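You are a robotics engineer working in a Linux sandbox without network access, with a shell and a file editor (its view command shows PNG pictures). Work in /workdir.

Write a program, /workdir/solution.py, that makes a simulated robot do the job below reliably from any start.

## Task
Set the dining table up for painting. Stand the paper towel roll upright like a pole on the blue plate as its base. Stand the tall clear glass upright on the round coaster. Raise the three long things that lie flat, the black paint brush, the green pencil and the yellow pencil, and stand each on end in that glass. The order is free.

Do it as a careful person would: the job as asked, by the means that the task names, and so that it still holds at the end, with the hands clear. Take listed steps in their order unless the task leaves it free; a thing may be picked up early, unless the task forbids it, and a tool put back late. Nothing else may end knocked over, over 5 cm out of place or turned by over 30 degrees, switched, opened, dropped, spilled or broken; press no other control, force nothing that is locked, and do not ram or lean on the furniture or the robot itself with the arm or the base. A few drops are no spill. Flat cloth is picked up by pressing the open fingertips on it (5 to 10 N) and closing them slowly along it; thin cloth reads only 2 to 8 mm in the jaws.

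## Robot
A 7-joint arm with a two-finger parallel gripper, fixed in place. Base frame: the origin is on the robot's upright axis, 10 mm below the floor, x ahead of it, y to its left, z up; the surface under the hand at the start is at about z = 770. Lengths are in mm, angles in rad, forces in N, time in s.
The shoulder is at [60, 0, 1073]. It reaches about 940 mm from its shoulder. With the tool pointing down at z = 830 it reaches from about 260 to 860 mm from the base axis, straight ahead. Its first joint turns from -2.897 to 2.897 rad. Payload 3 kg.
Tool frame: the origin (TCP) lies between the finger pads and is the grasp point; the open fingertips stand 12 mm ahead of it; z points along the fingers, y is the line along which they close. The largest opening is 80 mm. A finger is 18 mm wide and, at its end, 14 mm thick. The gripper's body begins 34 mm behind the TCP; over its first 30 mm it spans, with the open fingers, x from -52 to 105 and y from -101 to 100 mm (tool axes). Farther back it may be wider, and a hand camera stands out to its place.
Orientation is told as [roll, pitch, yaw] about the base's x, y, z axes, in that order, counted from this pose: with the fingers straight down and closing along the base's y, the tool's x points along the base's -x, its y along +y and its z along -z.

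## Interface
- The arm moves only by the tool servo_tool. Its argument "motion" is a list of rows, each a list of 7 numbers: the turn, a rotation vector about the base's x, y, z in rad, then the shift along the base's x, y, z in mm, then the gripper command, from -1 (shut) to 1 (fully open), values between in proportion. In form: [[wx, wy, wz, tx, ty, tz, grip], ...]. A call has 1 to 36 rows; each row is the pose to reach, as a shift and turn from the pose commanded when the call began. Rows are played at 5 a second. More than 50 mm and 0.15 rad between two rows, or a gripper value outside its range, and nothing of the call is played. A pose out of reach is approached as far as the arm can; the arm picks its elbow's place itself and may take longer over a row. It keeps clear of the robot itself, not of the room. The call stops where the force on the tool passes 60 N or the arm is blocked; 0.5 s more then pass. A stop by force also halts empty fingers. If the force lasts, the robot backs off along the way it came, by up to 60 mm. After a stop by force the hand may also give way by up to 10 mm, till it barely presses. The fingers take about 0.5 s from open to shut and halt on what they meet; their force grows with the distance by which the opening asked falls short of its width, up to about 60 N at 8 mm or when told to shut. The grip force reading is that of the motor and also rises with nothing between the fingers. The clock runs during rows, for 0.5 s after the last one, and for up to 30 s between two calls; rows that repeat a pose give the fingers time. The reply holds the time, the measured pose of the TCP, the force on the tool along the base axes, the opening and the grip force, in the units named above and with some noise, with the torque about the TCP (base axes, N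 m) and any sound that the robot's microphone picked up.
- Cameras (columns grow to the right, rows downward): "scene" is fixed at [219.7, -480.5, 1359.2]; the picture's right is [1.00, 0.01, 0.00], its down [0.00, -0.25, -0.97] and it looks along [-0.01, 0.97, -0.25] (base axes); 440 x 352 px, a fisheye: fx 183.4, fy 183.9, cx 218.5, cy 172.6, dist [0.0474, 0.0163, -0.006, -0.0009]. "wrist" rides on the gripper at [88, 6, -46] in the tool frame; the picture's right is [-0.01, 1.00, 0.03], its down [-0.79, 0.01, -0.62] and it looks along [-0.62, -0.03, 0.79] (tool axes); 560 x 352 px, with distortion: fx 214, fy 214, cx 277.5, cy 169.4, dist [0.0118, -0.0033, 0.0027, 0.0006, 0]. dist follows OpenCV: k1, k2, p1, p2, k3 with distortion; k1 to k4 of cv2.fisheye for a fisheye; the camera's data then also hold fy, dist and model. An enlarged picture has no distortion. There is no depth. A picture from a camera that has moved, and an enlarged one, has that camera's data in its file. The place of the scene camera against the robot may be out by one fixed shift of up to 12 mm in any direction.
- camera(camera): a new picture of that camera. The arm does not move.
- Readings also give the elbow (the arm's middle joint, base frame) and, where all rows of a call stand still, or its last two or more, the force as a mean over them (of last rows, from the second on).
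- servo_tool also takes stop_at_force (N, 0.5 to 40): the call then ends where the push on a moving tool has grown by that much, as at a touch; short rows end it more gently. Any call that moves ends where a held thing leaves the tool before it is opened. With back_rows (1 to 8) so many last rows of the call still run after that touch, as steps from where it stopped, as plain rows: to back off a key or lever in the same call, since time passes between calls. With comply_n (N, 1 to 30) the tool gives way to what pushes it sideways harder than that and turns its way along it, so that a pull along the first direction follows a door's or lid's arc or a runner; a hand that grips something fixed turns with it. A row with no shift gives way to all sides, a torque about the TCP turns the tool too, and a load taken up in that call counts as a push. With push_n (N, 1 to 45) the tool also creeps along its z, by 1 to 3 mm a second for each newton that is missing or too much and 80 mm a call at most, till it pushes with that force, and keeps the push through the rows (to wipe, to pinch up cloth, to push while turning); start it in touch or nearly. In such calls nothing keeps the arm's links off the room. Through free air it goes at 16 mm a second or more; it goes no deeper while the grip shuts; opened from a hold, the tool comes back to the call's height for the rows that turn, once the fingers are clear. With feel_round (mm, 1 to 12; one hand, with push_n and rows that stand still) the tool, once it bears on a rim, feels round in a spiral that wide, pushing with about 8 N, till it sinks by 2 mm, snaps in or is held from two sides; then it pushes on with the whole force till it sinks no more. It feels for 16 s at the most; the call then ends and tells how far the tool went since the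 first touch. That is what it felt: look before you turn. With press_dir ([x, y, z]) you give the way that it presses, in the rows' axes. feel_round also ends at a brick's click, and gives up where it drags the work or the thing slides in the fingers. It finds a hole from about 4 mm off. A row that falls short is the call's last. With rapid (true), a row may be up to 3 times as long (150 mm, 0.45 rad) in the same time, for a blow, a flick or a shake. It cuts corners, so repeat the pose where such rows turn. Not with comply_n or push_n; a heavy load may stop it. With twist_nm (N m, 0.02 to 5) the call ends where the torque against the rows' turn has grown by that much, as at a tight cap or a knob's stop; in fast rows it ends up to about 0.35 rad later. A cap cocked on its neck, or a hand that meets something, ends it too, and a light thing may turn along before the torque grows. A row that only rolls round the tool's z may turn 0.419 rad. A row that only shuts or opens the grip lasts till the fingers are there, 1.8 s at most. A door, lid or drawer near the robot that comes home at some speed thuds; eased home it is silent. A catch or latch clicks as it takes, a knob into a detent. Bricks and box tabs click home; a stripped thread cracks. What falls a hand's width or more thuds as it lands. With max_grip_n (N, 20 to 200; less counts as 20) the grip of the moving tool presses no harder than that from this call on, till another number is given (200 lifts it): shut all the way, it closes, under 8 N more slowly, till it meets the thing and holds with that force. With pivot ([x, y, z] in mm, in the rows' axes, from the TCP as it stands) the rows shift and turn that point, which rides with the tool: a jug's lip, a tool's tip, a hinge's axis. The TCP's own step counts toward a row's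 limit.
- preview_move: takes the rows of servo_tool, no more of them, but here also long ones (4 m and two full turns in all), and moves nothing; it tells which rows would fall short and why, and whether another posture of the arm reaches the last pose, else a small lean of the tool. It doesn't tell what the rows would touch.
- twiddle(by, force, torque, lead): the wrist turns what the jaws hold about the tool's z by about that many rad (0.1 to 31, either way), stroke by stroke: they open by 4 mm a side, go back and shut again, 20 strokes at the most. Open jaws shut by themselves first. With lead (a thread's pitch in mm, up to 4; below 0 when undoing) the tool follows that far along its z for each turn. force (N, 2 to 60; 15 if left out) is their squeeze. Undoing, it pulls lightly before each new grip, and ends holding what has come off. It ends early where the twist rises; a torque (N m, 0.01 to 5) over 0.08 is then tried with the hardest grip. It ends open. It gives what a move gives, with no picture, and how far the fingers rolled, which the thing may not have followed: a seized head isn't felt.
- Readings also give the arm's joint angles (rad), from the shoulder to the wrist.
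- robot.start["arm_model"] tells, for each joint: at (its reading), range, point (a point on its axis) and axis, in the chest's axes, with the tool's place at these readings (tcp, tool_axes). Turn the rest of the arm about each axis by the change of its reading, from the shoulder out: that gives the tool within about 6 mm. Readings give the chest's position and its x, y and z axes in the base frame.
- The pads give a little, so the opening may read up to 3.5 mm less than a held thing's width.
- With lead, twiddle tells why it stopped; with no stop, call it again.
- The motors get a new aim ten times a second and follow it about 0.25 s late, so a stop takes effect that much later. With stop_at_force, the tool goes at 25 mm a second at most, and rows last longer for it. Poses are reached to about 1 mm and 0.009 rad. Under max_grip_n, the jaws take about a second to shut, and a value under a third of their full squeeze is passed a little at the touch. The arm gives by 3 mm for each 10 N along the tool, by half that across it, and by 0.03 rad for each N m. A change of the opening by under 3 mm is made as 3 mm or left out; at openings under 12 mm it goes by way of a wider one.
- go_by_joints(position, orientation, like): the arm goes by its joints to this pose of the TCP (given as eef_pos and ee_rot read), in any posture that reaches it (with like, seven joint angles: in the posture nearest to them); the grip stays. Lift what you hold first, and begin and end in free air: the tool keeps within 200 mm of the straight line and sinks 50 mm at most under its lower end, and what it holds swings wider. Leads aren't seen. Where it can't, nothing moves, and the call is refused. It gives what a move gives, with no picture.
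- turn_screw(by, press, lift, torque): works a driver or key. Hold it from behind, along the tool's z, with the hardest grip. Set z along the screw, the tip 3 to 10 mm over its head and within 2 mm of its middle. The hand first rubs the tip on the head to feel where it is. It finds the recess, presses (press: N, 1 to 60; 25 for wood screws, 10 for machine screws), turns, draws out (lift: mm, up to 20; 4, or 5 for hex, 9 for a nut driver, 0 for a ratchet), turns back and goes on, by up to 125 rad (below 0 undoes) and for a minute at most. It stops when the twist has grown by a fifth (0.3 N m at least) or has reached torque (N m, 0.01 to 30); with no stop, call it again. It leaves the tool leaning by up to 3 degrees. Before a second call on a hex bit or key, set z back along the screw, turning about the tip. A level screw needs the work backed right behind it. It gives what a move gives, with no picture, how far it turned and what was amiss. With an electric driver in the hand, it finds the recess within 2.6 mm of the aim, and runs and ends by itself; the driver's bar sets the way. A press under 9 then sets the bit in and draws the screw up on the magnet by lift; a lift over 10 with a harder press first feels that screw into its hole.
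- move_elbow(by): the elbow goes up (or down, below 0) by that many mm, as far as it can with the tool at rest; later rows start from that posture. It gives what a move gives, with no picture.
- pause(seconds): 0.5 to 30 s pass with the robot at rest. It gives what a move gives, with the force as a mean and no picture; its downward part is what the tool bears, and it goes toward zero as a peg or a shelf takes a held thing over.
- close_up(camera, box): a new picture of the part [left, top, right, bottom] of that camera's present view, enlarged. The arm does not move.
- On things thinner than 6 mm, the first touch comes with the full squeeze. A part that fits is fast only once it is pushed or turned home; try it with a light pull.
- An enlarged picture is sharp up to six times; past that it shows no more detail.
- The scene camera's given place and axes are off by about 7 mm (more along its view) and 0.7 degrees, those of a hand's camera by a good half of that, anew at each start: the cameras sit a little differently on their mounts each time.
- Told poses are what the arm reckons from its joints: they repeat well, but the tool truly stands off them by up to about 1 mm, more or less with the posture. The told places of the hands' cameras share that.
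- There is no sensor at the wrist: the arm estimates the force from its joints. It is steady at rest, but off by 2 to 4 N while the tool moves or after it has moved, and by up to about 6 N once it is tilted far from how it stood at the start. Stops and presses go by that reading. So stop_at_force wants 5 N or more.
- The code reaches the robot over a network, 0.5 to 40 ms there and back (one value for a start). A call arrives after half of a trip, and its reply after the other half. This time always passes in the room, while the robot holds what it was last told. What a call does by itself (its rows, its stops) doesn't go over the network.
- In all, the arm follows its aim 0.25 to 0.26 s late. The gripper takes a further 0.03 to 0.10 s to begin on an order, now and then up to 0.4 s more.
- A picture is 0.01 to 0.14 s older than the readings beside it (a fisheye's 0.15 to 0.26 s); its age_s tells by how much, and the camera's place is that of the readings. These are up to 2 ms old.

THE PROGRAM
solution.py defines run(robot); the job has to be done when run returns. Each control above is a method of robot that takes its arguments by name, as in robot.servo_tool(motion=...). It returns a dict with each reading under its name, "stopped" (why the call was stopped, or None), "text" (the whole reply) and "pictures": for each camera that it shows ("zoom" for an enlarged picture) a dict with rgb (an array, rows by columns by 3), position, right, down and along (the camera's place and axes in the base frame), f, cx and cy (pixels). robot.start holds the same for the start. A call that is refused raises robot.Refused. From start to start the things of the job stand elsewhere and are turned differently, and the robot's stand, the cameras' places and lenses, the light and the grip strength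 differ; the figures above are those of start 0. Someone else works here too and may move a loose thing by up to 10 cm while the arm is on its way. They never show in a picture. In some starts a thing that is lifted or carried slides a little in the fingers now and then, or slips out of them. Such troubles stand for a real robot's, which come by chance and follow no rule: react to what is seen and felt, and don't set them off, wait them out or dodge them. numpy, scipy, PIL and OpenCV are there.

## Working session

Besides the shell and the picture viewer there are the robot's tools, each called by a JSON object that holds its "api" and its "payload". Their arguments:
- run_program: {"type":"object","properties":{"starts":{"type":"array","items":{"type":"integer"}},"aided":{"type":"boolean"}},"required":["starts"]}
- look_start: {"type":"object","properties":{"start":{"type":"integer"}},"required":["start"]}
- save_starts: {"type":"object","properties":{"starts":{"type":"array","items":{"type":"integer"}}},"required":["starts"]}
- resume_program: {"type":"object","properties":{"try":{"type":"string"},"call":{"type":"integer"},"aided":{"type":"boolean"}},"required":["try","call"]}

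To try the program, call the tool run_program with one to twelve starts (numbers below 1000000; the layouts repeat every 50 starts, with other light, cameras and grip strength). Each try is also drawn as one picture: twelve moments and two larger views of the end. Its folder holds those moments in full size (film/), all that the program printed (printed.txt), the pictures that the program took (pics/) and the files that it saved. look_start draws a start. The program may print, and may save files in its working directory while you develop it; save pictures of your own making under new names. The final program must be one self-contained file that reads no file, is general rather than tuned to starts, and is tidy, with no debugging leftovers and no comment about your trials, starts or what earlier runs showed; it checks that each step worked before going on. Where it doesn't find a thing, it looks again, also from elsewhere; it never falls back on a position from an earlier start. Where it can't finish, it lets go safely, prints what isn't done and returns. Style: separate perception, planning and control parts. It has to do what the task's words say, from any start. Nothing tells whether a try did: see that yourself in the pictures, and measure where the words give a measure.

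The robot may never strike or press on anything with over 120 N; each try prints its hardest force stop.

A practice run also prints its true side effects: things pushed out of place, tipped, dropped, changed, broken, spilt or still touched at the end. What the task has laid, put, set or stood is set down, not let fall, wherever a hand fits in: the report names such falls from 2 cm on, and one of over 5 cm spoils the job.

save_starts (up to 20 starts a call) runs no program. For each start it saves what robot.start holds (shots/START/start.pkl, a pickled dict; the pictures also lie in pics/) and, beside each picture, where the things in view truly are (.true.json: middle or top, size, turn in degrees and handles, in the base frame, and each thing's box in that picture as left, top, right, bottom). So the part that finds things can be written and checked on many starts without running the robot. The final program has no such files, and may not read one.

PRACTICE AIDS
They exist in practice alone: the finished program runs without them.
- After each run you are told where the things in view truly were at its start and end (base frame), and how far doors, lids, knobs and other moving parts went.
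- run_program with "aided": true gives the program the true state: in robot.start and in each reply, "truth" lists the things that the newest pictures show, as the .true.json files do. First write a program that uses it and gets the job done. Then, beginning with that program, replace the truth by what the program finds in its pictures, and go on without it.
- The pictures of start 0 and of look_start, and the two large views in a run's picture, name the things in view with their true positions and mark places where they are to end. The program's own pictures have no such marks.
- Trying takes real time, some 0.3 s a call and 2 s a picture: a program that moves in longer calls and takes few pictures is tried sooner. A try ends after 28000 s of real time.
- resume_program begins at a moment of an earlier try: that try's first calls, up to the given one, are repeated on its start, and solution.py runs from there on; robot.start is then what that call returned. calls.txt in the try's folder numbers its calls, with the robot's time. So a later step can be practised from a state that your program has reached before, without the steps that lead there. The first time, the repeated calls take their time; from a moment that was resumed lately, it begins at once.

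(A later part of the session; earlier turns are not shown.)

```bash
cd /workdir && head -c 29000 src/3_planning.py
```

```text
# ======================================================================================
# Planning
# ======================================================================================

HEADROOM = 770.0        # the arm stays this near the table top, under the lamp
HEADINGS = np.arange(24) * np.pi / 12
NO_LOAD = np.zeros((0, 4))
OPENING = {ROLL: 76.0, GLASS: 80.0, BRUSH: 72.0, GREEN: 26.0, YELLOW: 26.0}
HOLD_FROM_MIDDLE = {BRUSH: 52.0, GREEN: 68.0, YELLOW: 68.0}
STICK_TILTS = (0.1, 0.3, 0.5, 0.7)
STICK_HOVER = 60.0


class Kinematics:
    """Forward and inverse kinematics of the arm, for many postures at once."""

    def __init__(self, start):
        model = start["arm_model"]
        chest, origin = np.array(start["chest axes"]).T, np.array(start["chest position"])
        self.zero = np.array(model["at"])
        self.low, self.high = np.array(model["range"]).T
        self.low[1] = max(self.low[1], -1.0)     # the elbow stays off the mast behind it
        self.low[3] = max(self.low[3], 0.55)     # and is never quite stretched
        self.high[3] = min(self.high[3], 2.82)   # or quite folded
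        self.points = np.array(model["point"]) @ chest.T + origin
        axes = np.array(model["axis"]) @ chest.T
        self.axes = axes / np.linalg.norm(axes, axis=1, keepdims=True)
        self.tcp = chest @ np.array(model["tcp"]) + origin
        self.tool = Rotation.from_matrix(chest @ np.array(model["tool_axes"]).T).as_matrix()
        self.skew = np.array([np.cross(np.eye(3), axis) for axis in self.axes])

    def forward(self, joints):
        """TCPs, tool axes, and a point on and the direction of each joint's axis."""
        angles = (np.atleast_2d(joints) - self.zero)[:, :, None, None]
        R, t = np.tile(np.eye(3), (len(angles), 1, 1)), np.zeros((len(angles), 3))
        points, axes = [], []
        for i, K in enumerate(self.skew):
            points.append(R @ self.points[i] + t)
            axes.append(R @ self.axes[i])
            R = R @ (np.eye(3) + np.sin(angles[:, i]) * K + (1 - np.cos(angles[:, i])) * (K @ K))
            t = points[-1] - R @ self.points[i]
        return R @ self.tcp + t, R @ self.tool, np.stack(points, 1), np.stack(axes, 1)

    def pose(self, joints):
        p, R, _, _ = self.forward(joints)
        return Pose(p[0], R[0])

    def inverse(self, p, R, joints, rounds, relax=0):
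        """Postures for the poses, from the seeds `joints`, and whether they reach them.
        In the first `relax` rounds the spare freedom moves towards an easy posture."""
        q = np.array(np.atleast_2d(joints), float)
        for done in range(rounds + 1):
            tcp, tool, points, axes = self.forward(q)
            error = np.concatenate([(p - tcp) / 500, turn_between(tool, R)], 1)
            if done == rounds:
                break
            Jt = np.concatenate([np.cross(axes, tcp[:, None] - points) / 500, axes], 2)
            J = Jt.transpose(0, 2, 1)
            pull = np.zeros_like(q)
            if done < relax:
                pull = np.clip(0.03 / (q - self.low) ** 2 - 0.03 / (self.high - q) ** 2, -.3, .3)
                pull[:, 2] -= 0.3 * q[:, 2]
            wanted = error[..., None] - J @ pull[..., None]
            step = pull + (Jt @ np.linalg.solve(J @ Jt + 5e-4 * np.eye(6), wanted))[..., 0]
            step *= 0.4 / np.maximum(np.abs(step).max(1, keepdims=True), 0.4)
            q = np.clip(q + step, self.low + 0.07, self.high - 0.07)
        return q, np.linalg.norm(error, axis=1) < 2e-3

    def strain(self, q):
        """How awkward postures are."""
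        margin = np.minimum(q - self.low, self.high - q)
        return ((0.12 / np.maximum(margin, 0.02)).sum(-1)
                + 0.3 * np.abs(q[..., 2]) + 0.1 * np.abs(q[..., 4]))


def hand_balls(opening):
    """Balls (x, y, z, radius in the tool frame) that fill out the hand and the wrist."""
    balls = [(0, y, -53, 20) for y in np.linspace(-84, 84, 7)]
    balls += [(0, y, -80, 29) for y in np.linspace(-76, 76, 5)]
    for side in (-1, 1):
        balls += [(0, side * (opening / 2 + 7), 3, 10), (0, side * (opening / 2 + 17), -22, 12),
                  (-8, side * 90, -44, 12), (8, side * 90, -44, 12),
                  (-41, side * 12, -57, 15), (-41, side * 12, -74, 15), (0, side * 65, -118, 28)]
    balls += [(93, 0, -61, 25), (55, 0, -82, 13)]
    balls += [(0, 0, -130, 48), (0, 0, -180, 50), (0, 0, -228, 50)]
    return np.array(balls, float)


def balls_along(a, b, radius):
    """Balls that fill out a rod."""
    count = int(np.linalg.norm(b - a) / max(radius, 12.0)) + 2
    return np.column_stack([np.linspace(a, b, count), np.full(count, radius)])


class Obstacles:
    """The room round the arm: the table top, the headroom and upright columns for the things."""

    def __init__(self, world, without=()):
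        self.table = world.table
        columns = [(SHOULDER[0], SHOULDER[1], 110.0, SHOULDER[2] + 60)]
        for name, thing in world.things.items():
            if name in without:
                continue
            top = world.top_of(name)
            if name == BRUSH:
                columns += [(*(top + s * level(thing.heading))[:2],
                             np.interp(s, *BRUSH_OUTLINE.T) + 2, top[2])
                            for s in np.linspace(-100, 100, 13)]
            elif name in PENCILS:
                columns += [(*(top + s * level(thing.heading))[:2], 5.0, top[2])
                            for s in np.linspace(-82, 82, 15)]
            else:
                columns.append((*top[:2], RADIUS[name] + 1, top[2] + 4 * (name == PLATE)))
        if GLASS not in without and GLASS in world.things:
            for name, ends in world.standing.items():
                top = world.foot_of(GLASS) + ends[1]
                columns.append((*top[:2], 35.0 if name == BRUSH else 15.0, top[2]))
        self.columns = np.array(columns)

    def gap_to_things(self, centres, radii, columns=None):
        """Least gap of each set of balls (sets x balls x 3)."""
        x, y, radius, top = (self.columns if columns is None else columns).T
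        across = np.hypot(centres[..., 0, None] - x, centres[..., 1, None] - y) - radius
        above = centres[..., 2, None] - top
        gaps = (np.hypot(np.maximum(across, 0), np.maximum(above, 0))
                + np.minimum(np.maximum(across, above), 0))
        return (gaps.min(-1) - radii).min(-1)

    def gap_to_room(self, centres, radii):
        z = centres[..., 2] - self.table
        return (np.minimum(z, HEADROOM + 30 - z) - radii).min(-1)

    def hand_gap(self, p, R, balls, near_table=False):
        centres = balls[:, :3] @ np.swapaxes(R, -1, -2) + p[:, None]
        gap = self.gap_to_things(centres, balls[:, 3])
        return gap if near_table else np.minimum(gap, self.gap_to_room(centres, balls[:, 3]))

    def arm_gap(self, points, axes):
        elbow, wrist, along, across = points[:, 3], points[:, 5], axes[:, 4], axes[:, 5]
        centres = np.stack([elbow, wrist - 290 * along, wrist - 200 * along,
                            wrist - 110 * along + 55 * across, wrist + 70 * across, wrist], 1)
        radii = np.array([105.0, 80.0, 75.0, 60.0, 62.0, 62.0])
        gap = self.gap_to_room(centres, radii)
        if len(self.columns) > 1:
            gap = np.minimum(gap, self.gap_to_things(centres, radii, self.columns[1:]))
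        return gap

    def column_gap(self, xy, radius, foot_z):
        """Least sideways gap of a carried upright column to what it does not pass over."""
        x, y, other, _ = self.columns[self.columns[:, 3] > foot_z - 6].T
        return (np.hypot(xy[..., 0, None] - x, xy[..., 1, None] - y) - other - radius).min()

    def hidden(self, eye, targets):
        """Whether a thing stands between the eye and any of the targets."""
        rays = targets[:, None] + np.linspace(0.1, 1, 16)[:, None] * (eye - targets)[:, None]
        return bool(self.gap_to_things(rays, 0.0).min() < 0)


@dataclass
class Move:
    """Straight legs through `poses`; `joints` is the posture at the first of them."""
    poses: list
    cost: float = 0.0
    heading: float = 0.0
    tilt: float = 0.0
    side: int = 0
    back: float = 0.0
    joints: np.ndarray = None


def crowding(gap, roomy=35.0):
    """Cost of passing something by the gap."""
    return np.where(gap < 3.0, np.inf, 4.0 * np.clip(1 - gap / roomy, 0, 1) ** 2)


def stacked(poses):
    return np.array([pose.p for pose in poses]), np.array([pose.R for pose in poses])


def stick_grasp(table, middle, heading, tilt, back):
    """The hand astride a lying stick, `back` from its middle, the fingertips on the table."""
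    rise = 12.0 * np.cos(tilt) + 9.0 * np.sin(tilt)
    return Pose(at_height(middle, table + rise) - back * level(heading), hand_axes(heading, tilt))


def column_grasp(name, top, heading, tilt, side):
    """The hand on the roll's wall, one finger in its core, or across the glass's rim."""
    R = hand_axes(heading, tilt)
    if name == ROLL:
        depth = np.interp(abs(tilt), [0, 0.35, 0.6], [16, 12, 7])
        return Pose(top - side * 48.5 * R[:, 1] - depth * UP, R)
    depth = np.interp(abs(tilt), [0, 0.35, 0.6, 0.8], [20, 17, 11, 7])
    return Pose(top - depth * UP, R)


class Planner:
    """Chooses grasps, viewpoints and ways that the arm reaches without touching anything."""

    def __init__(self, kinematics, camera_mount):
        self.kin = kinematics
        self.mount = camera_mount
        self.random = np.random.default_rng(0)

    # ---- judging moves -------------------------------------------------------------------

    def ranked(self, moves, obstacles, balls, near=(), near_table=False):
        """The moves that can be made, with their postures, the cheapest first."""
        if not moves:
            return []
        stages = [stacked([move.poses[k] for move in moves]) for k in range(len(moves[0].poses))]
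        gap = np.min([obstacles.hand_gap(p, R, balls, near_table) for p, R in stages], 0)
        cost = np.array([move.cost for move in moves]) + crowding(gap)
        p, R = stages[-1]
        in_reach = np.linalg.norm(p - 210 * R[:, :, 2] - SHOULDER, axis=1) < 810
        seeds = np.array([(0, 0.3, 0, 1.8, q5, 0.9, q7)
                          for q5 in (-1.3, 0, 1.3) for q7 in (-2.6, 0.8)])
        owner = np.repeat(np.flatnonzero(in_reach & np.isfinite(cost)), len(seeds))
        if not len(owner):
            return []
        q = np.tile(seeds, (len(owner) // len(seeds), 1))
        q[:, 0] = [bearing(place) for place in p[owner]]
        worst = np.zeros(len(q))
        for k, (p, R) in enumerate(reversed(stages)):
            q, reached = self.kin.inverse(p[owner], R[owner], q, *((8, 0) if k else (36, 26)))
            _, _, points, axes = self.kin.forward(q)
            here = self.kin.strain(q) + crowding(obstacles.arm_gap(points, axes))
            worst = np.maximum(worst, np.where(reached, here, np.inf))
        total = cost[owner] + worst
        for posture in near:
            total += 0.12 * np.abs(q - posture).max(1)
        best = {}
        for i in np.argsort(total):
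            if np.isfinite(total[i]) and owner[i] not in best:
                best[owner[i]] = replace(moves[owner[i]], cost=float(total[i]), joints=q[i])
        return list(best.values())

    def tracked(self, joints, poses, obstacles):
        """Posture after straight legs through the poses, or None if the arm can't follow."""
        q = np.atleast_2d(joints)
        for pose in steps_along(poses, 40.0, 0.2):
            q, reached = self.kin.inverse(pose.p, pose.R, q, 6)
            _, _, points, axes = self.kin.forward(q)
            if not reached[0] or obstacles.arm_gap(points, axes)[0] < 0:
                return None
        return q[0]

    # ---- ways through free air -----------------------------------------------------------

    def _gaps(self, postures, obstacles, balls):
        p, R, points, axes = self.kin.forward(postures)
        return np.minimum(obstacles.hand_gap(p, R, balls), obstacles.arm_gap(points, axes))

    def _detours(self, joints):
        """Postures above the given one, and with the arm drawn in."""
        pose = self.kin.pose(joints)
        inwards = np.sign(480 - distance(pose.p, SHOULDER)) * level(bearing(pose.p))
        places = np.array([pose.p + up * UP + back * inwards for up, back in
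                           ((40, 0), (100, 0), (180, 40), (60, 120), (280, 120))])
        q, _ = self.kin.inverse(places, pose.R, np.tile(joints, (len(places), 1)), 10)
        folded = np.array([bearing(pose.p), -0.2, 0, 2.0, 0, 1.2, joints[6]])
        return [*q, folded, np.concatenate([folded[:4], joints[4:]]),
                joints - [0, 0.3, 0, 0.2, 0, 0, 0]]

    def way(self, start, goal, obstacles, balls):
        """Postures that lead from start to goal, joined by straight lines in joint space."""
        nodes = np.array([start, goal, *self._detours(start), *self._detours(goal)])
        for margin, extra in ((50.0, 0), (35.0, 18), (20.0, 0), (8.0, 18)):
            scattered = nodes[:extra] + self.random.normal(0, 0.3, (extra, 7))
            nodes = np.vstack([nodes, scattered])
            nodes[2:] = np.clip(nodes[2:], self.kin.low + 0.1, self.kin.high - 0.1)
            path = self._shortest(nodes, margin, obstacles, balls)
            if path:
                return [q for a, b in zip(path, path[1:])
                        for q in self._short_hops(nodes[a], nodes[b])]
        return None

    def _shortest(self, nodes, margin, obstacles, balls):
        """Numbers of the nodes on the shortest way from node 0 to node 1 that keeps the margin
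        (or, near those two, the gap that they have)."""
        at_node = self._gaps(nodes, obstacles, balls)
        usable = {1, *np.flatnonzero(at_node > margin)}
        needed = np.minimum(margin, at_node - 3)
        queue = [(0.0, [0])]
        while queue:
            length, path = heapq.heappop(queue)
            here = path[-1]
            if len(path) > 1:
                if here not in usable:
                    continue
                before = path[-2]
                count = int(np.abs(nodes[here] - nodes[before]).max() / 0.03) + 3
                gaps = self._gaps(np.linspace(nodes[before], nodes[here], count), obstacles, balls)
                if (gaps < np.interp(np.linspace(0, 1, count), [0, 0.4, 0.6, 1],
                                     [needed[before], margin, margin, needed[here]])).any():
                    continue
            if here == 1:
                return path
            usable.discard(here)
            for other in usable:
                hop = 0.7 + np.linalg.norm(nodes[other] - nodes[here])
                heapq.heappush(queue, (length + hop, path + [other]))
        return None

    def _short_hops(self, a, b):
        """Cuts a joint move into hops in which the TCP keeps near the straight line."""
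        p = self.kin.forward(np.linspace(a, b, 15))[0]
        bulge = np.linalg.norm(p - np.linspace(p[0], p[-1], 15), axis=1).max()
        if bulge < 160 and p[:, 2].min() > min(p[0, 2], p[-1, 2]) - 35:
            return [b]
        return self._short_hops(a, (a + b) / 2) + self._short_hops((a + b) / 2, b)

    # ---- viewpoints ----------------------------------------------------------------------

    def view_pose(self, target, heading, tilt, reach, aside=0.0):
        """The pose from which the camera sees the target `reach` away, `aside` off its axis."""
        ray = self.mount.R @ np.array([np.sin(aside), -0.1, np.cos(aside)])
        R = hand_axes(heading, tilt)
        return Pose(target - R @ (self.mount.p + reach * ray / np.linalg.norm(ray)), R)

    def overview(self, world, direction, joints):
        """High views from near the robot outwards."""
        place = at_height(SHOULDER + 400 * level(direction), world.table + 450)
        moves = [Move([Pose(place, hand_axes(direction + np.pi, 0.2))])]
        return self.ranked(moves, Obstacles(world), hand_balls(80), [joints])

    def cross_view(self, world, direction, heading, joints):
        """High views of the table in `direction`, with the hand turned to about `heading`."""
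        moves = []
        for out, off, tilt in itertools.product((520, 600), (-0.3, 0, 0.3), (0.45, 0.7)):
            target = at_height(SHOULDER + out * level(direction), world.table)
            moves.append(Move([self.view_pose(target, heading + off, tilt, 500)], abs(off)))
        return self.ranked(moves, Obstacles(world), hand_balls(80), [joints])

    def viewpoints(self, world, name, target, size, reach, near, load=NO_LOAD, unlike=()):
        """Clear views of a round patch from as steeply above as may be, from other sides
        than the camera places `unlike`."""
        obstacles = Obstacles(world)
        screens = Obstacles(world, without=set(world.things) - {ROLL, GLASS} | {name})
        patch = np.array([target + size * level(a) for a in HEADINGS[::3]] + [target])
        moves = []
        for heading, tilt, aside, farther in itertools.product(
                HEADINGS[::2], (-0.15, 0.15, 0.45, 0.7), (-0.5, 0.5) if len(load) else (0.0,),
                (1.0, 1.35)):
            pose = self.view_pose(target, heading, tilt, reach * farther, aside)
            eye = pose.to_base(self.mount.p)
            slant = np.arctan2(distance(eye, target), eye[2] - target[2])
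            cost = 2.0 * slant ** 2 + 2.0 * (farther - 1) + 4.0 * screens.hidden(eye, patch)
            cost += sum(6.0 * max(0.0, 1 - distance(eye, old) / (0.5 * reach)) for old in unlike)
            moves.append(Move([pose], cost))
        balls = np.vstack([hand_balls(80), load]) + [0, 0, 0, 30]
        return self.ranked(moves, obstacles, balls, near)

    # ---- the roll and the glass ----------------------------------------------------------

    def column_moves(self, world, name, thing, holds, hover, near=()):
        """Ways down onto the roll or glass standing as `thing`, for holds (tilt, side)."""
        top = at_height(thing.xy, world.table + thing.foot + HEIGHT[name])
        easiest = 0.15 if name == ROLL else 0.3
        moves = []
        for heading, (tilt, side) in itertools.product(HEADINGS, holds):
            grasp = column_grasp(name, top, heading, tilt, side)
            moves.append(Move([grasp.raised(hover), grasp], 4.0 * (tilt - easiest) ** 2,
                              heading, tilt, side))
        return self.ranked(moves, Obstacles(world, without=[name]),
                           hand_balls(OPENING[name]), near)

    def column_pick(self, world, name, goal, joints):
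        """A grasp of the roll or glass from which it can be carried to `goal`, or None."""
        tilts = (0.0, 0.15, 0.3, 0.42, 0.52, 0.6) if name == ROLL else (0.1, 0.3, 0.45, 0.6, 0.8)
        holds = list(itertools.product(tilts, (-1, 1) if name == ROLL else (0,)))
        picks = self.column_moves(world, name, world.things[name], holds, 65.0, [joints])
        places = self.column_moves(world, name, goal, holds, 50.0)
        pairs = sorted(((pick.cost + place.cost + 0.4 * abs(pick.joints[6] - place.joints[6]), i)
                        for i, pick in enumerate(picks) for place in places
                        if (pick.tilt, pick.side) == (place.tilt, place.side)))
        for i in list(dict.fromkeys(i for _, i in pairs))[:8]:
            pick = picks[i]
            held = self.tracked(pick.joints, pick.poses, Obstacles(world, without=[name]))
            if held is None:
                continue
            carry = self.column_carry(world, name, goal, pick, pick.poses[-1], held)
            if carry:
                return replace(pick, cost=pick.cost + carry.cost)
        return None

    def column_carry(self, world, name, goal, hold, start, joints):
        """A low way for the held roll or glass to just above `goal`, or None."""
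        obstacles = Obstacles(world, without=[name])
        balls = hand_balls(OPENING[name])
        axis = np.array([0.0, hold.side * 48.5, 0.0])
        origin = start.to_base(axis)[:2]
        middle, span = (origin + goal.xy) / 2, distance(origin, goal.xy)
        vias = [middle] + [middle + radius * level(angle)[:2]
                           for radius in (60, 130, 210, 300) for angle in HEADINGS[::2]]
        lifts = (44.0, 175.0) if name == ROLL else (42.0,)
        options = []
        for place in self.column_moves(world, name, goal, [(hold.tilt, hold.side)], 50.0)[:12]:
            end = place.poses[-1]
            swing = turn_between(start.R, end.R)
            halfway = turn(swing / 2) @ start.R
            for lift, via in itertools.product(lifts, vias):
                z = end.p[2] - goal.foot + lift
                poses = [start, Pose(at_height(start.p, z), start.R),
                         Pose(at_height(via, z) - halfway @ axis, halfway),
                         Pose(at_height(end.p, z), end.R)]
                detour = distance(origin, via) + distance(via, goal.xy) - span
                cost = place.cost + 0.4 * np.linalg.norm(swing) + detour / 150 + lift / 30
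                options.append((cost, lift, replace(place, poses=poses)))
        best = None
        for cost, lift, move in sorted(options, key=lambda option: option[0]):
            if best and cost >= best.cost:
                break
            p, R = stacked(steps_along(move.poses[1:], 15.0, 0.1))
            column = (p + R @ axis)[:, :2]
            room = obstacles.column_gap(column, RADIUS[name], world.table + lift)
            cost += float(crowding(obstacles.hand_gap(p, R, balls).min()) + crowding(room + 2))
            if (cost < (best.cost if best else np.inf)
                    and self.tracked(joints, move.poses, obstacles) is not None):
                best = replace(move, cost=cost)
        return best

    # ---- the long things -----------------------------------------------------------------

    def _stick_grasps(self, world, name, thing, holds, near=()):
        """Ways down onto a stick lying as `thing`, for holds (flip, tilt, way back from its
        middle); the fingers lean along the stick."""
        moves = []
        for flip, tilt, back in holds:
            heading = thing.heading + flip
            grasp = stick_grasp(world.table, thing.xy, heading, tilt, back)
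            moves.append(Move([grasp.raised(STICK_HOVER), grasp.raised(35), grasp],
                              2.0 * (tilt - 0.4) ** 2, heading, tilt, back=back))
        return self.ranked(moves, Obstacles(world, without=[name]), hand_balls(OPENING[name]),
                           near, near_table=True)

    def _insertion_costs(self, world, name):
        """For each tilt of the grasp, what it costs to bring the stick into the glass."""
        return {tilt: min((move.cost for move in self.insertions(world, name, tilt)),
                          default=np.inf) for tilt in STICK_TILTS}

    def stick_pick(self, world, name, joints, then=None):
        """A grasp near the end that will be the top and that suits the glass, or None."""
        then = then or self._insertion_costs(world, name)
        flips = (0.0,) if name == BRUSH else (0.0, np.pi)
        holds = itertools.product(flips, [tilt for tilt in then if np.isfinite(then[tilt])],
                                  [HOLD_FROM_MIDDLE[name]])
        picks = [replace(pick, cost=pick.cost + then[pick.tilt])
                 for pick in self._stick_grasps(world, name, world.things[name], holds, [joints])]
        return min(picks, key=lambda move: move.cost, default=None)

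    def free_spots(self, world, name):
        """The thing on bare places of the table within easy reach, the nearest first.
        A stick lies there pointing away from the robot."""
        obstacles, old = Obstacles(world, without=[name]), world.things[name].xy
        along = np.linspace(-0.45, 0.45, 7) * LENGTH.get(name, 0.0)
        room = RADIUS.get(name, 35.0) + 20.0
        spots = []
        for out, angle in itertools.product(range(420, 730, 60),
                                            bearing(old) + np.linspace(-1.3, 1.3, 27)):
            covered = SHOULDER[:2] + np.outer(out + along, level(angle)[:2])
            if (min(map(world.inside_table, covered)) > room
                    and obstacles.column_gap(covered, room, world.table) > 0):
                spots.append(Thing(covered.mean(0), angle))
        return sorted(spots, key=lambda spot: distance(spot.xy, old))

    def stick_shift(self, world, final, name, joints):
        """A grasp anywhere along a hemmed-in stick, a way to lay it down and where it then
        lies, such that it can be picked up in the world `final`; or None."""
        backs = (-80.0, -50.0, 50.0, 80.0) if name == BRUSH else (-60.0, -30.0, 0.0, 30.0, 60.0)
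        thing = world.things[name]
        grasps = self._stick_grasps(world, name, thing,
                                    itertools.product((0.0, np.pi), STICK_TILTS, backs), [joints])
        if not grasps:
            return None
        grasp = min(grasps, key=lambda move: move.cost + abs(move.back) / 100)
        hold = (grasp.heading - thing.heading, grasp.tilt, grasp.back)
        then = self._insertion_costs(final, name)
        for laid in self.free_spots(world, name)[:40]:
            pick = self.stick_pick(replace(final, things={**final.things, name: laid}),
                                   name, joints, then)
            downs = pick and self._stick_grasps(world, name, laid, [hold], [grasp.joints])
            if downs and pick.cost < min(then.values()) + 2.5 and downs[0].cost < 3:
                return grasp, downs[0], laid
        return None

    def rake(self, world, name, joints):
        """A way to draw a stick that lies crosswise out of reach nearer, or None."""
        thing = world.things[name]
        heading = min((thing.heading + np.pi / 2, thing.heading - np.pi / 2),
                      key=lambda angle: abs(wrapped(angle - bearing(thing.xy))))
        beyond = 45.0 if name == BRUSH else 24.0
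        moves = []
        for tilt, pull in itertools.product((0.2, 0.35, 0.5, 0.65), (70.0, 110.0)):
            down = stick_grasp(world.table, thing.xy, heading, tilt, -beyond)
            drawn = down.shifted(-pull * level(heading))
            moves.append(Move([down.raised(STICK_HOVER), down, drawn],
                              4.0 * tilt - pull / 100, heading, tilt))
        moves = self.ranked(moves, Obstacles(world, without=[name]), hand_balls(80), [joints],
                            near_table=True)
        return moves[0] if moves else None

    def insertions(self, world, name, tilt, headings=HEADINGS):
        """Ways to lower a stick, grasped with `tilt`, down the middle of the glass."""
        below = LENGTH[name] / 2 + HOLD_FROM_MIDDLE[name]
        moves = []
        for heading in headings:
            R = hand_axes(heading, tilt - np.pi / 2)
            end = Pose(world.foot_of(GLASS) + (GLASS_FLOOR + below) * UP + 10 * level(heading), R)
            far, away = -30 * level(heading), -75 * R[:, 2]
            moves.append(Move([end.raised(190), end.raised(160).shifted(far), end.raised(80),
                               end.shifted(away), end.shifted(far)], 0.0, heading, tilt))
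        return self.ranked(moves, Obstacles(world, without=[GLASS]), hand_balls(OPENING[name]))
```

```bash
cd /workdir && cat src/4_control.py dev/aided.py dev/rec.py
```

```text
# ======================================================================================
# Control
# ======================================================================================


def floats(values):
    return [float(value) for value in values]


class Arm:
    """Moves the hand and the fingers and keeps the last readings."""

    def __init__(self, robot):
        self.robot = robot
        self.kin = Kinematics(robot.start)
        self.reading = robot.start
        self.aim = self.pose            # the commanded pose, from which rows count
        self.opening = self.width       # the commanded opening

    @property
    def pose(self):
        return tool_pose(self.reading)

    @property
    def joints(self):
        return np.array(self.reading["joint angles"], float)

    @property
    def width(self):
        return float(self.reading["gripper_width"])

    def _play(self, poses, **options):
        """Plays one row for each pose; True if none of them was cut short."""
        grip = float(np.clip(self.opening / 40 - 1, -1, 1))
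        for first in range(0, len(poses), 36):
            part = poses[first:first + 36]
            rows = [floats([*turn_between(self.aim.R, pose.R), *(pose.p - self.aim.p), grip])
                    for pose in part]
            try:
                self.reading = self.robot.servo_tool(motion=rows, **options)
            except self.robot.Refused as refusal:
                raise Trouble(f"a move was refused: {refusal}") from refusal
            if not self._arrived(part[-1]):
                return False
        return True

    def _arrived(self, goal):
        pose = self.pose
        arrived = (not self.reading["stopped"] and np.linalg.norm(pose.p - goal.p) < 5
                   and np.linalg.norm(turn_between(pose.R, goal.R)) < 0.04)
        kept_axes = np.linalg.norm(turn_between(pose.R, goal.R)) < 0.015
        self.aim = goal if arrived else Pose(pose.p, goal.R if kept_axes else pose.R)
        return arrived

    def follow(self, *poses, speed=150.0, **options):
        """Straight legs through the poses, at `speed` mm/s; True if the last was reached."""
        return self._play(steps_along([self.aim, *poses], speed / 5, 0.1), **options)

    def feel(self, *poses, speed=20.0, force=6.0):
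        """Goes slowly through the poses; True if it met something on the way."""
        return not self.follow(*poses, speed=speed, stop_at_force=force)

    def touch_down(self, goal, spare):
        """Goes to `goal` and up to `spare` below it till it bears on something.  Returns how
        high over `goal` it did, or None.  An early stop has to come twice to count."""
        stopped_at = None
        for _ in range(4):
            if not self.feel(goal.raised(-spare), speed=15.0, force=5.0):
                return None
            height = self.pose.p[2] - goal.p[2]
            if height < 2.5 or (stopped_at is not None and stopped_at - height < 2.0):
                break
            stopped_at = height
            self.follow(self.aim.raised(3))
        return float(height)

    def open_to(self, opening):
        if opening != self.opening:
            self.opening = opening
            self._play([self.aim] * 2)

    def grip(self, force):
        self.opening = 0.0
        self._play([self.aim] * 3, max_grip_n=force)

    def swing_to(self, joints):
        """One move in joint space; True if it arrived."""
        goal = self.kin.pose(joints)
        angles = Rotation.from_matrix(goal.R @ TOOL_AT_ZERO).as_euler("xyz")
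        try:
            self.reading = self.robot.go_by_joints(
                position=floats(goal.p), orientation=floats(angles), like=floats(joints))
        except self.robot.Refused:
            return self.follow(*map(self.kin.pose, np.linspace(self.joints, joints, 12)[1:]))
        return self._arrived(goal)


NAMES={'paper towel roll':ROLL,'waffle plate':PLATE,'water glass':GLASS,'coaster':COASTER,'paint brush':BRUSH}
_out=open('dbg.txt','w')
def dbg(*a): print(*a,file=_out,flush=True)
class Job:
    def __init__(s,robot):
        s.robot=robot; s.arm=Arm(robot); c=robot.start['pictures']['wrist']; tool=s.arm.pose; s.cam=c
        s.mount=Pose(tool.to_own(c['position']),tool.R.T@np.column_stack([c['right'],c['down'],c['along']]))
        s.plan=Planner(s.arm.kin,s.mount); s.world=World(762.); s.T={}; s.load=NO_LOAD; s.note(robot.start); s.heading=None
    def note(s,r):
        pens=[t for t in r['truth'] if t['name']=='pencil']
        for t in r['truth']:
            if t['name'] in NAMES: s.T[NAMES[t['name']]]=t
        if len(pens)==2: s.T[GREEN],s.T[YELLOW]=pens
        elif pens and GREEN in s.T:
            n=min(PENCILS,key=lambda n:np.linalg.norm(np.array(s.T[n]['centre'])-pens[0]['centre']))
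            if np.linalg.norm(np.array(s.T[n]['centre'])-pens[0]['centre'])<110: s.T[n]=pens[0]
    def take(s,name):
        t=s.T[name]; old=s.world.things.get(name)
        s.world.things[name]=new=Thing(np.array(t['centre'][:2]),np.radians(t['yaw'])+(np.pi if name==BRUSH else 0),max(0,t['centre'][2]-HEIGHT[name]/2-s.world.table))
        return distance(old.xy,new.xy) if old else 0
    def shot(s,pts=None):
        r=s.robot.camera(camera='wrist'); s.note(r)
        if pts is not None:
            c=r['pictures']['wrist']; d=np.array(pts)-c['position']; z=d@c['along']
            u=c['cx']+c['f']*(d@c['right'])/z; v=c['cy']+c['f']*(d@c['down'])/z
            b=[int(max(0,u.min())),int(max(0,v.min())),int(min(560,u.max())),int(min(352,v.max()))]
            if b[2]>b[0]+10 and b[3]>b[1]+10: s.note(s.robot.close_up(camera='wrist',box=b))
    def tiles(s):
        for x,y in itertools.product((0,270),(0,170)): s.note(s.robot.close_up(camera='wrist',box=[x,y,x+290,y+182]))
    def travel(s,moves):
        for m in moves[:5]:
            way=s.plan.way(s.arm.joints,m.joints,Obstacles(s.world),np.vstack([hand_balls(s.arm.width),s.load]))
            if way is not None:
                for q in way:
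                    if not s.arm.swing_to(q): raise Trouble('swing stopped %s'%s.arm.reading['stopped'])
                return m
        raise Trouble('no way')
    def locate(s,name,near=()):
        size={ROLL:85,PLATE:115,GLASS:60,COASTER:70}.get(name,125); c=s.world.top_of(name)
        reach={ROLL:200,GLASS:220}.get(name,330)
        s.travel(s.plan.viewpoints(s.world,name,c,size*.8,reach,[s.arm.joints,*near],s.load))
        s.shot([c+size*level(a) for a in HEADINGS]); return s.take(name)
    def survey(s):
        ds=np.radians([-70,-35,0,35,70])
        if bearing(s.arm.pose.p)>0: ds=ds[::-1]
        for d in ds:
            s.travel(s.plan.overview(s.world,d,s.arm.joints)); s.tiles()
        s.world.table=min(t['foot_top_z'][0] for t in s.T.values())
        s.note(s.robot.camera(camera='scene'))
        for n in s.T: s.take(n)
        s.world.outline=cv2.convexHull(np.array([t.xy+90*level(a)[:2] for t in s.world.things.values() for a in HEADINGS],np.float32))
        b=bearing(np.mean([t.xy for t in s.world.things.values()],0)); c=at_height(SHOULDER+520*level(b),s.world.table)
        for h,t in ((b-np.pi/2,0.15),(b,0.7)):
            s.travel(s.plan.cross_view(s.world,b,h,s.arm.joints)); s.tiles()
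            s.shot()
        for n in s.T: s.take(n)
    def column(s,name):
        arm,w=s.arm,s.world; base=BASE_OF[name]
        s.locate(base); s.locate(name)
        pick=s.plan.column_pick(w,name,w.on_base(name),arm.joints)
        if not pick: raise Trouble('no pick')
        arm.open_to(OPENING[name]); s.travel([pick]); s.shot()
        if s.take(name)>3: raise Trouble('moved at hover')
        g=pick.poses[-1]; arm.follow(g.raised(40))
        if arm.feel(g): dbg('met',arm.pose.p-g.p)
        arm.grip(35); dbg(name,'width',arm.width,pick.tilt)
        carry=s.plan.column_carry(w,name,w.on_base(name),pick,arm.aim,arm.joints)
        s.shot()
        if not (arm.follow(carry.poses[1],speed=50) and arm.follow(*carry.poses[2:],speed=100)): raise Trouble('carry stopped %s'%arm.reading['stopped'])
        s.shot(); s.note(s.robot.camera(camera='scene'))
        if s.take(base)>3:
            dbg('base moved'); carry=s.plan.column_carry(w,name,w.on_base(name),pick,arm.aim,arm.joints); arm.follow(*carry.poses[1:],speed=100); s.shot()
        end=column_grasp(name,w.with_placed(name).top_of(name),carry.heading,pick.tilt,pick.side)
        dbg('touch',arm.touch_down(end,8)); arm.open_to(OPENING[name]); arm.follow(arm.aim.raised(60),speed=60)
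        s.shot(); s.take(name); s.locate(name); dbg(name,'off',distance(w.things[name].xy,w.things[base].xy),s.T[name]['tilt'])
    def grab(s,name,pick):
        arm=s.arm
        arm.open_to(OPENING[name]); s.travel([pick]); s.shot()
        if s.take(name)>3: raise Trouble('moved at hover')
        g=pick.poses[-1]; arm.follow(g.raised(22)); dbg(name,'touch',arm.touch_down(g,8),pick.tilt); arm.follow(arm.aim.raised(0.4))
        arm.grip(50); dbg('width',arm.width); s.shot()
        c=s.world.foot_of(name)+HEIGHT[name]/2*UP; d=level(pick.heading)*LENGTH[name]/2
        ends=arm.pose.to_own([c+d,c-d]); s.load=balls_along(*ends,26 if name==BRUSH else 5); del s.world.things[name]
        if not arm.follow(g.raised(STICK_HOVER),speed=80) or arm.width<3: raise Trouble('lift stopped %s'%arm.reading['stopped'])
        return ends
    def free(s,name,final):
        arm=s.arm
        s.locate(name); sh=s.plan.stick_shift(s.world,final,name,arm.joints)
        if sh:
            dbg('shift',name); s.grab(name,sh[0]); s.travel([sh[1]]); arm.follow(sh[1].poses[-1].raised(20)); arm.touch_down(sh[1].poses[-1],8); arm.open_to(OPENING[name]); s.load=NO_LOAD
            s.world.things[name]=sh[2]
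        else:
            m=s.plan.rake(s.world,name,arm.joints); dbg('rake',name,m.tilt); arm.open_to(80); s.travel([m]); arm.follow(m.poses[1].raised(20)); arm.touch_down(m.poses[1],8); arm.follow(arm.aim.raised(1.5))
            dbg(arm.feel(arm.aim.shifted(m.poses[2].p-m.poses[1].p),force=12,speed=25),arm.reading['contact_force'])
            s.shot(); dbg(s.take(name))
        arm.follow(arm.aim.raised(STICK_HOVER))
    def stick(s,name):
        arm,w=s.arm,s.world
        if not s.plan.stick_pick(w,name,arm.joints): s.free(name,w)
        s.locate(name,[s.plan.stick_pick(w,name,arm.joints).joints])
        pick=s.plan.stick_pick(w,name,arm.joints); ends=s.grab(name,pick)
        ins=s.heading is not None and s.plan.insertions(w,name,pick.tilt,[s.heading]) or s.plan.insertions(w,name,pick.tilt)
        s.locate(GLASS,[ins[0].joints])
        m=s.travel(s.plan.insertions(w,name,pick.tilt,[ins[0].heading])); 
        if s.heading is None: s.heading=m.heading
        s.shot()
        for y in (0,160): s.note(s.robot.close_up(camera='wrist',box=[130,y,430,y+190]))
        k={GREEN:-1,YELLOW:1,BRUSH:0}[name]; h=level(s.heading)
        low=k*16*h+GLASS_FLOOR*UP; rim=k*27*h+140*UP; ax=(rim-low)/np.linalg.norm(rim-low)
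        R=turn(np.cross(UP,ax))@m.poses[0].R
        end=Pose(w.foot_of(GLASS)+low-R@ends[0],R)
        arm.follow(end.raised(165),end.raised(140),speed=80)
        met=arm.feel(end.raised(10),speed=25); t=arm.touch_down(end,8); dbg(name,'met',met,'touch',t,arm.reading['stopped'])
        arm.follow(arm.aim.raised(0.5)); s.shot()
        arm.open_to(66 if name==BRUSH else 22); s.load=NO_LOAD; w.standing[name]=np.array([low,low+ax*LENGTH[name]])
        arm.follow(arm.aim.shifted(-75*R[:,2]),speed=60); s.shot()
        arm.open_to(80); s.locate(GLASS)
        for n in w.standing: t=s.T[n]; dbg('   ',n,np.round(turn([0,0,-s.heading])@(t['centre']-w.foot_of(GLASS))),t['tilt'])
def run(robot):
    j=Job(robot); j.survey()
    final=j.world.with_placed(ROLL).with_placed(GLASS)
    for n in STICKS:
        if not j.plan.stick_pick(final,n,j.arm.joints) and distance(j.world.things[n].xy,SHOULDER)<750: j.free(n,final)
    for n in (ROLL,GLASS,*STICKS):
        for k in range(3):
            try:
                (j.stick if n in STICKS else j.column)(n); break
            except Trouble as e:
                print(n,'TROUBLE',e); dbg(n,'TROUBLE',e); j.shot(); j.arm.open_to(80); j.load=NO_LOAD; j.arm.follow(j.arm.aim.raised(60)); j.shot(); j.note(robot.camera(camera='scene')); j.take(n); dbg(j.T[n])

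# ---- development recorder ----
import pickle as _pickle, sys as _sys, time as _time
class _Rec:
    def __init__(s,robot):
        s._r=robot; s.start=robot.start; s.Refused=robot.Refused; s.log=[]; s._add('start',{},robot.start)
    def _add(s,name,kw,r):
        f=_sys._getframe(2); st=[]
        while f:
            if f.f_code.co_filename.endswith('solution.py'): st.append((f.f_code.co_name,f.f_locals.get('name') if isinstance(f.f_locals.get('name'),str) else None))
            f=f.f_back
        r={k:v for k,v in r.items() if k!='text'}
        r['pictures']={c:{a:b for a,b in p.items() if a!='rgb'} for c,p in r.get('pictures',{}).items()}
        s.log.append(dict(call=name,kw=kw,r=r,stack=st[::-1]))
    def __getattr__(s,name):
        def f(**kw):
            try: r=getattr(s._r,name)(**kw)
            except s.Refused as e:
                print('REFUSED',name,e); raise
            s._add(name,kw,r); return r
        return f
_run=run
def run(robot):
    rec=_Rec(robot); t=_time.time()
    try: _run(rec)
    finally:
        _pickle.dump(rec.log,open('log.pkl','wb')); print('real %.0f s, cpu %.0f s'%(_time.time()-t,_time.process_time()))
```

```bash
cd /workdir && for f in off.py lg.py vw.py t_cal.py t_survey.py t_local.py show.py mock.py t_mock.py t_plan.py e5.py; do echo "#### $f"; cat dev/$f; done
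```

```text
#### off.py
import sys,time,pickle; sys.path.insert(0,'/workdir')
from tab2 import truth
import glob
for f in sorted(glob.glob('/workdir/src/*.py')): exec(compile(open(f).read(),f,'exec'))
NAMES={'paper towel roll':ROLL,'waffle plate':PLATE,'water glass':GLASS,'coaster':COASTER,'paint brush':BRUSH}
def world_of(T):
    w=World(min(t['foot_top_z'][0] for t in T)); pen=[GREEN,YELLOW]
    for t in T:
        n=NAMES.get(t['name']) or pen.pop(0)
        w.things[n]=Thing(np.array(t['centre'][:2]),np.radians(t['yaw'])+(np.pi if n==BRUSH else 0))
    return w
def setup(s):
    st=pickle.load(open(f'/workdir/shots/{s}/start.pkl','rb'))
    kin=Kinematics(st); q=np.array(st['joint angles']); tool=kin.pose(q); c=st['pictures']['wrist']
    mount=Pose(tool.to_own(c['position']),tool.R.T@np.column_stack([c['right'],c['down'],c['along']]))
    return st,Planner(kin,mount),world_of(truth(s)),q
#### lg.py
exec(open('/workdir/dev/off.py').read())
import os
def load(d):
    L=pickle.load(open(d+'/log.pkl','rb')); fs=sorted(glob.glob(d+'/pics/*.png'))
    k=0
    for i,e in enumerate(L):
        e['i']=i
        for c in sorted(e['r']['pictures']):
            if k<len(fs):
                assert c in fs[k],(c,fs[k]); e['r']['pictures'][c]['file']=fs[k]
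            k+=1
    return L
def where(e): return '/'.join(a+(':'+b[:3] if b else '') for a,b in e['stack'] if a not in('run','_play','__init__'))
#### vw.py
exec(open('/workdir/dev/lg.py').read())
from mont import mont
cv2.setNumThreads(1)
class Run:
    def __init__(s,d):
        s.d=d; s.L=load(d); st=s.L[0]['r']; tool=tool_pose(st); c=camera_pose(st['pictures']['wrist'])
        s.mount=Pose(tool.to_own(c.p),tool.R.T@c.R); s.corr=AS_TOLD; s.shots=[]; T={}
        for e in s.L:
            r=e['r']
            if 'eef_pos' in r: w=r['gripper_width']; ff=r['finger_force']
            for k,p in r['pictures'].items():
                if k!='scene' and 'file' in p: s.shots.append(dict(e=e,i=e['i'],kind=k,pic=p,w=w,ff=ff,where=where(e),truth=r.get('truth',[])))
        allT=[t for e in s.L[:40] for t in e['r'].get('truth',[])]
        if allT: s.table=np.median([t['foot_top_z'][0] for t in allT])
        f=d+'/cal.pkl'
        if os.path.exists(f): s.z,s.outline,c=pickle.load(open(f,'rb')); s.corr=Pose(*c)
    def view(s,sh):
        p=dict(sh['pic']); im=cv2.imread(p['file'])[...,::-1]
        if 'dist' in p and sh['kind']=='wrist':
            K=np.array([[p['f'],0,p['cx']],[0,p['fy'],p['cy']],[0,0,1]]); m=cv2.initUndistortRectifyMap(K,np.array(p['dist']),None,K,(560,352),cv2.CV_32FC1); im=cv2.remap(np.ascontiguousarray(im),*m,cv2.INTER_CUBIC,borderMode=cv2.BORDER_REPLICATE)
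        p['rgb']=im; v=View(p,s.corr); v.bgr=np.ascontiguousarray(im[...,::-1]); R=v.told.R@s.mount.R.T; v.tool=Pose(v.told.p-R@s.mount.p,R); v.sh=sh
        return v.without([v.tool.to_base(solid) for solid in hand_solids(sh['w'])])
    def survey(s): return [s.view(sh) for sh in s.shots if sh['where']=='survey/tiles']
KEY={ROLL:'roll',PLATE:'plate',GLASS:'glass',COASTER:'coaster',BRUSH:'brush',GREEN:'pencil',YELLOW:'pencil'}
def true_of(sh,name): return [t for t in sh['truth'] if KEY[name] in t['name']]
def ortho(v,xy,z,half,step):
    im,f=v.from_above(v.bgr,Grid.covering(xy,half,step),z); im[f==0]//=2; return im
def err(name,th,T):
    c=[t for t in T if KEY[name] in t['name']]
    if not c: return 'none'
    t=min(c,key=lambda t:distance(t['centre'],th.xy)); d=th.xy-t['centre'][:2]
    if name not in STICKS: return '%.1f'%np.hypot(*d)
    h=np.radians(t['yaw'])+np.pi*(name==BRUSH); a=wrapped(th.heading-h) if name==BRUSH else wrapped(2*(th.heading-h))/2
    return '%.0f/%.1f/%.1f'%(d@level(h)[:2],d@level(h+np.pi/2)[:2],np.degrees(a))
#### t_cal.py
exec(open('/workdir/dev/vw.py').read())
for d in sys.argv[1:]:
    r=Run(d); r.corr=AS_TOLD; V=r.survey(); t=time.time(); z0,o,c=calibrate(V,762.,15.); z,o,c=calibrate(V,r.table,.3)
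    pickle.dump((z,o,tuple(c)),open(d+'/cal.pkl','wb'))
    print(d[5:],'dz %.1f'%(z0-r.table),np.round(c.p,1),np.round(np.degrees(turn_between(np.eye(3),c.R)),2),'area %.2f'%(cv2.contourArea(o)/1e6))
#### t_survey.py
exec(open('/workdir/dev/vw.py').read())
for d in sys.argv[1:]:
    r=Run(d); V=r.survey(); T=truth(int(d.split('start')[1])%50); w=World(r.z,outline=r.outline)
    th=find_on_table(V,w,ROLL); g=Grid.covering(th.xy,130,6.); r.corr=AS_TOLD; z=calibrate(r.survey(),770.,15.)[0]
    print(d[9:],err(ROLL,th,T),'dz %.1f'%(z-r.table),end=' | ')
#### t_local.py
exec(open('/workdir/dev/vw.py').read())
import collections
out=collections.defaultdict(list)
def column(foot,r,h): return np.vstack([foot+circle(r),foot+circle(r)+h*UP])
for d in sorted(glob.glob('runs/013_*'))+['runs/011_start36']:
    if d.endswith('t10'): continue
    r=Run(d)
    for label,w,k,n in (('plate','column:tow/locate:pla/shot',1,PLATE),('plate-held','column:tow/shot',-2,PLATE),('plate-after','column:tow/shot',-1,PLATE),('roll','column:tow/locate:tow/shot',1,ROLL),('roll-hover','column:tow/shot',0,ROLL),('roll-held','column:tow/shot',1,ROLL),
        ('coa','column:gla/locate:coa/shot',1,COASTER),('coa-held','column:gla/shot',2,COASTER),('coa-after','column:gla/shot',-1,COASTER),('coa-under','column:gla/locate:gla/shot',-1,COASTER),('gla','column:gla/locate:gla/shot',1,GLASS),('gla-hover','column:gla/shot',0,GLASS),('gla-held','column:gla/shot',2,GLASS),
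        ('gla-2p','stick:bru/locate:gla/shot',1,GLASS),('gla-full','stick:bru/locate:gla/shot',-1,GLASS),
        *[(k+x,f'stick:{k}/{f}:{k}/shot',i,n) for k,n in (('gre',GREEN),('yel',YELLOW),('bru',BRUSH)) for x,f,i in (('','locate',-1),('-hover','grab',-2),('-held','grab',-1))]):
        if len(sys.argv)>1 and label not in sys.argv[1:]: continue
        sh=[s for s in r.shots if s['where']==w][k]; v=r.view(sh); T=true_of(sh,n)
        if not T: out[label].append('-'); continue
        t=min(T,key=lambda t:distance(t['centre'],v.pose.p)); c=np.array(t['centre']); foot=t['foot_top_z'][0]-r.table if n in BASE_OF else 0
        if n!=ROLL:
            for u in true_of(sh,ROLL): v=v.without([column(np.array(u['centre'])-139.5*UP,83,279)])
        f,th=search([v],World(r.z),n,c[None,:2]+5,130,foot); s='%.2f %s'%(f,err(n,th,T))
        if '-' not in label:
            h=level(np.radians(t['yaw']))*LENGTH.get(n,0)/2; R=RADIUS.get(n,30 if n==BRUSH else 6)+3
            v=v.without([np.vstack([column(at_height(c+e*h,r.z),R,HEIGHT[n]) for e in (-1,1)])]); s+=' (%.2f)'%search([v],World(r.z),n,c[None,:2],250)[0]
        out[label].append(s)
for k in out: print(k,' | '.join(out[k]))
#### show.py
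exec(open('/workdir/dev/lg.py').read())
L=load(sys.argv[1]); a,b=int(sys.argv[2]),int(sys.argv[3]); names=sys.argv[4:]
for e in L[a:b+1]:
    r=e['r']; o=[e['i'],where(e)[-28:]]
    if 'eef_pos' in r: o+=['t%.1f'%r['clock'],np.round(r['eef_pos']),'F',np.round(r['contact_force'],1),'w',r['gripper_width'],(r['stopped'] or '')[:32]]
    for c in r['pictures'].values(): o.append(os.path.basename(c.get('file','?')))
    for t in r.get('truth',[]):
        if any(n in t['name'] for n in names): o+=[t['name'][:7],[int(x) for x in t['centre']],t['tilt'],int(t['foot_top_z'][0])]
    print(*o)
#### mock.py
class Mock:
    class Refused(Exception): pass
    def __init__(s,n,T=None):
        s.start=pickle.load(open(f'/workdir/shots/{n}/start.pkl','rb')); s.T=T or truth(n); s.start['truth']=s.T
        s.k=Kinematics(s.start); s.q=np.array(s.start['joint angles']); s.P=s.k.pose(s.q); s.w=80; s.held=None; s.n=0
        c=s.c=s.start['pictures']['wrist']; s.m=Pose(s.P.to_own(c['position']),s.P.R.T@np.column_stack([c['right'],c['down'],c['along']]))
        s.z=min(t['foot_top_z'][0] for t in s.T)
    def rd(s,stopped=None):
        if s.held:
            t,rel,d=s.held; t['centre']=list(s.P.to_base(rel)); d=s.P.R@d; t['yaw']=np.degrees(np.arctan2(d[1],d[0])); t['tilt']=round(np.degrees(np.arcsin(min(1,abs(d[2])))))
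        return {'eef_pos':list(s.P.p),'ee_rot':list(Rotation.from_matrix(s.P.R@TOOL_AT_ZERO).as_euler('xyz')),'joint angles':list(s.q),'gripper_width':s.w,'stopped':stopped,'truth':s.T,'contact_force':[0,0,0],'finger_force':0,'pictures':{},'clock':0}
    def go_by_joints(s,position,orientation,like):
        s.n+=1; s.q=np.array(like); s.P=s.k.pose(s.q); return s.rd()
    def low(s):
        if not s.held: return s.P.p[2]-12*abs(s.P.R[2,2])-9*abs(s.P.R[2,0])-s.z
        s.rd(); t=s.held[0]; z=t['centre'][2]-s.z
        on=lambda n:any(n in u['name'] and distance(u['centre'],t['centre'])<60 for u in s.T)
        if 'roll' in t['name']: return z-139.5-14*on('plate')
        if 'glass' in t['name']: return z-70-7*on('coaster')
        return z-(t['size'][0]/2+16 if t['tilt']>45 else t['size'][2]/2)
    def servo_tool(s,motion,**kw):
        s.n+=1; P0=s.P; M=np.array(motion); D=np.diff(np.vstack([np.zeros(7),M]),axis=0)
        assert len(M)<=36 and np.linalg.norm(D[:,:3],axis=1).max()<=.15 and np.linalg.norm(D[:,3:6],axis=1).max()<=50
        for r in M:
            P=Pose(P0.p+r[3:6],turn(r[:3])@P0.R); q,ok=s.k.inverse(P.p,P.R,s.q,8)
            if not ok[0]: print('MOCK short',np.round(s.q,2)); return s.rd('short')
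            dz=P.p[2]-s.P.p[2]; s.q=q[0]; s.P=P
            if 'stop_at_force' in kw and dz<-.1 and s.low()<0: s.P=s.P.raised(-s.low()); return s.rd('force')
        w=(M[-1,6]+1)*40
        if w>0: s.rd(); s.held=None; s.w=w
        elif not s.held:
            def dist(t):
                c=np.array(t['centre']); d=level(np.radians(t['yaw']))
                if t['name'] in('pencil','paint brush'): return np.linalg.norm(c+np.clip((s.P.p-c)@d,-100,100)*d-s.P.p)
                return np.linalg.norm(c+UP*t['size'][2]/2-s.P.p)
            t=min((t for t in s.T if t['name'] not in('coaster','waffle plate')),key=dist)
            s.held=(t,s.P.to_own(t['centre']),s.P.R.T@level(np.radians(t['yaw']))); s.w={'pencil':6.2,'paint brush':50.3,'water glass':70,'paper towel roll':56}[t['name']]
        return s.rd()
    def camera(s,camera,box=None):
        R=s.P.R@s.m.R; c={**s.c,'position':s.P.to_base(s.m.p),'right':R[:,0],'down':R[:,1],'along':R[:,2]}
        return {'pictures':{camera if box is None else 'zoom':c},'truth':s.T,'stopped':None}
    close_up=camera
#### t_mock.py
exec(open('/workdir/dev/off.py').read()); exec(open('/workdir/dev/mock.py').read())
import os; os.chdir('/tmp'); exec(compile(open('/workdir/dev/aided.py').read(),'/workdir/dev/aided.py','exec')); os.chdir('/workdir')
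for n in map(int,sys.argv[1:]):
    m=Mock(n)
    try: run(m)
    except Exception as e: print(n,'CRASH',repr(e))
    print(n,m.n,end='; ',flush=True)
#### t_plan.py
exec(open('/workdir/dev/off.py').read())
for s in map(int,sys.argv[1:]):
    st,P,w,q=setup(s); t=time.time()
    f=lambda m:'  ---   ' if not m else '%4.1f/%.1f'%(m.cost,m.tilt)
    g=lambda l:f(l[0] if l else None)
    wr=w.with_placed(ROLL); wg=w.with_placed(GLASS); wb=wr.with_placed(GLASS)
    print('%2d'%s,'R',f(P.column_pick(w,ROLL,w.on_base(ROLL),q)),f(P.column_pick(wg,ROLL,w.on_base(ROLL),q)),'G',f(P.column_pick(wr,GLASS,w.on_base(GLASS),q)),f(P.column_pick(w,GLASS,w.on_base(GLASS),q)),
      'S',*[f(P.stick_pick(wb,n,q)) for n in STICKS],f(P.stick_pick(wg,BRUSH,q)),'I',*[g(P.insertions(wb,GREEN,t)) for t in (.1,.5)],'%.0fs'%(time.time()-t),flush=True)
#### e5.py

def run(robot):
    j=Job(robot); arm,w=j.arm,j.world
    for d in np.radians([0,-35,35,-70,70]):
        j.travel(j.plan.overview(w,d,arm.joints)); r=robot.camera(camera='wrist'); j.note(r)
        if sum(t['name'] in('paper towel roll','waffle plate') for t in r['truth'])==2: break
    w.table=min(t['foot_top_z'][0] for t in j.T.values())
    for n in j.T: j.take(n)
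    home=w.things[ROLL]; rng=np.random.default_rng(1)
    def st():
        j.note(arm.reading); return '%d%s'%(j.T[ROLL]['tilt'],tuple(int(x) for x in np.array(j.T[PLATE]['centre'][:2])-w.things[PLATE].xy))
    def move(goal,var):
        j.note(arm.reading); j.take(ROLL); j.take(PLATE)
        if var is None:
            w.things[ROLL].xy=w.things[PLATE].xy+(w.things[ROLL].xy-w.things[PLATE].xy)*min(4,j.T[ROLL]['tilt']*3/max(1,distance(w.things[ROLL].xy,w.things[PLATE].xy)))
        else: goal=w.on_base(ROLL); goal.xy=goal.xy+2.5*level(rng.uniform(0,7))[:2]
        pick=j.plan.column_pick(w,ROLL,goal,arm.joints); arm.open_to(76); j.travel([pick]); g=pick.poses[-1]; arm.follow(g.raised(35)); met=arm.feel(g); arm.grip(35)
        carry=j.plan.column_carry(w,ROLL,goal,pick,arm.aim,arm.joints)
        if not (arm.follow(carry.poses[1],speed=50) and arm.follow(*carry.poses[2:],speed=130)):
            print('slip'); arm.open_to(76); arm.follow(arm.aim.raised(60),speed=60); return
        o=[var,pick.tilt,'met'*met,arm.width,'held',st()]
        end=column_grasp(ROLL,at_height(goal.xy,w.table+goal.foot+279),carry.heading,pick.tilt,pick.side)
        o+=['touch %.1f'%(arm.touch_down(end,8) or -99),st()]
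        if var in('B','D'):
            arm.feel(arm.aim.raised(-12),speed=6,force=10); o+=['press %.1f'%(arm.pose.p[2]-end.p[2]),arm.reading['contact_force'][2],st()]
        if var in('C','D'):
            arm.open_to(arm.width+6); o+=['loose',st()]
        arm.open_to(76 if var=='A' else 68); o+=['open',st()]; arm.follow(arm.aim.raised(60),speed=60); o+=['end',st()]
        if var: dbg(*o)
    for var in 'ABCDBD':
        move(None,var); move(home,None)
```

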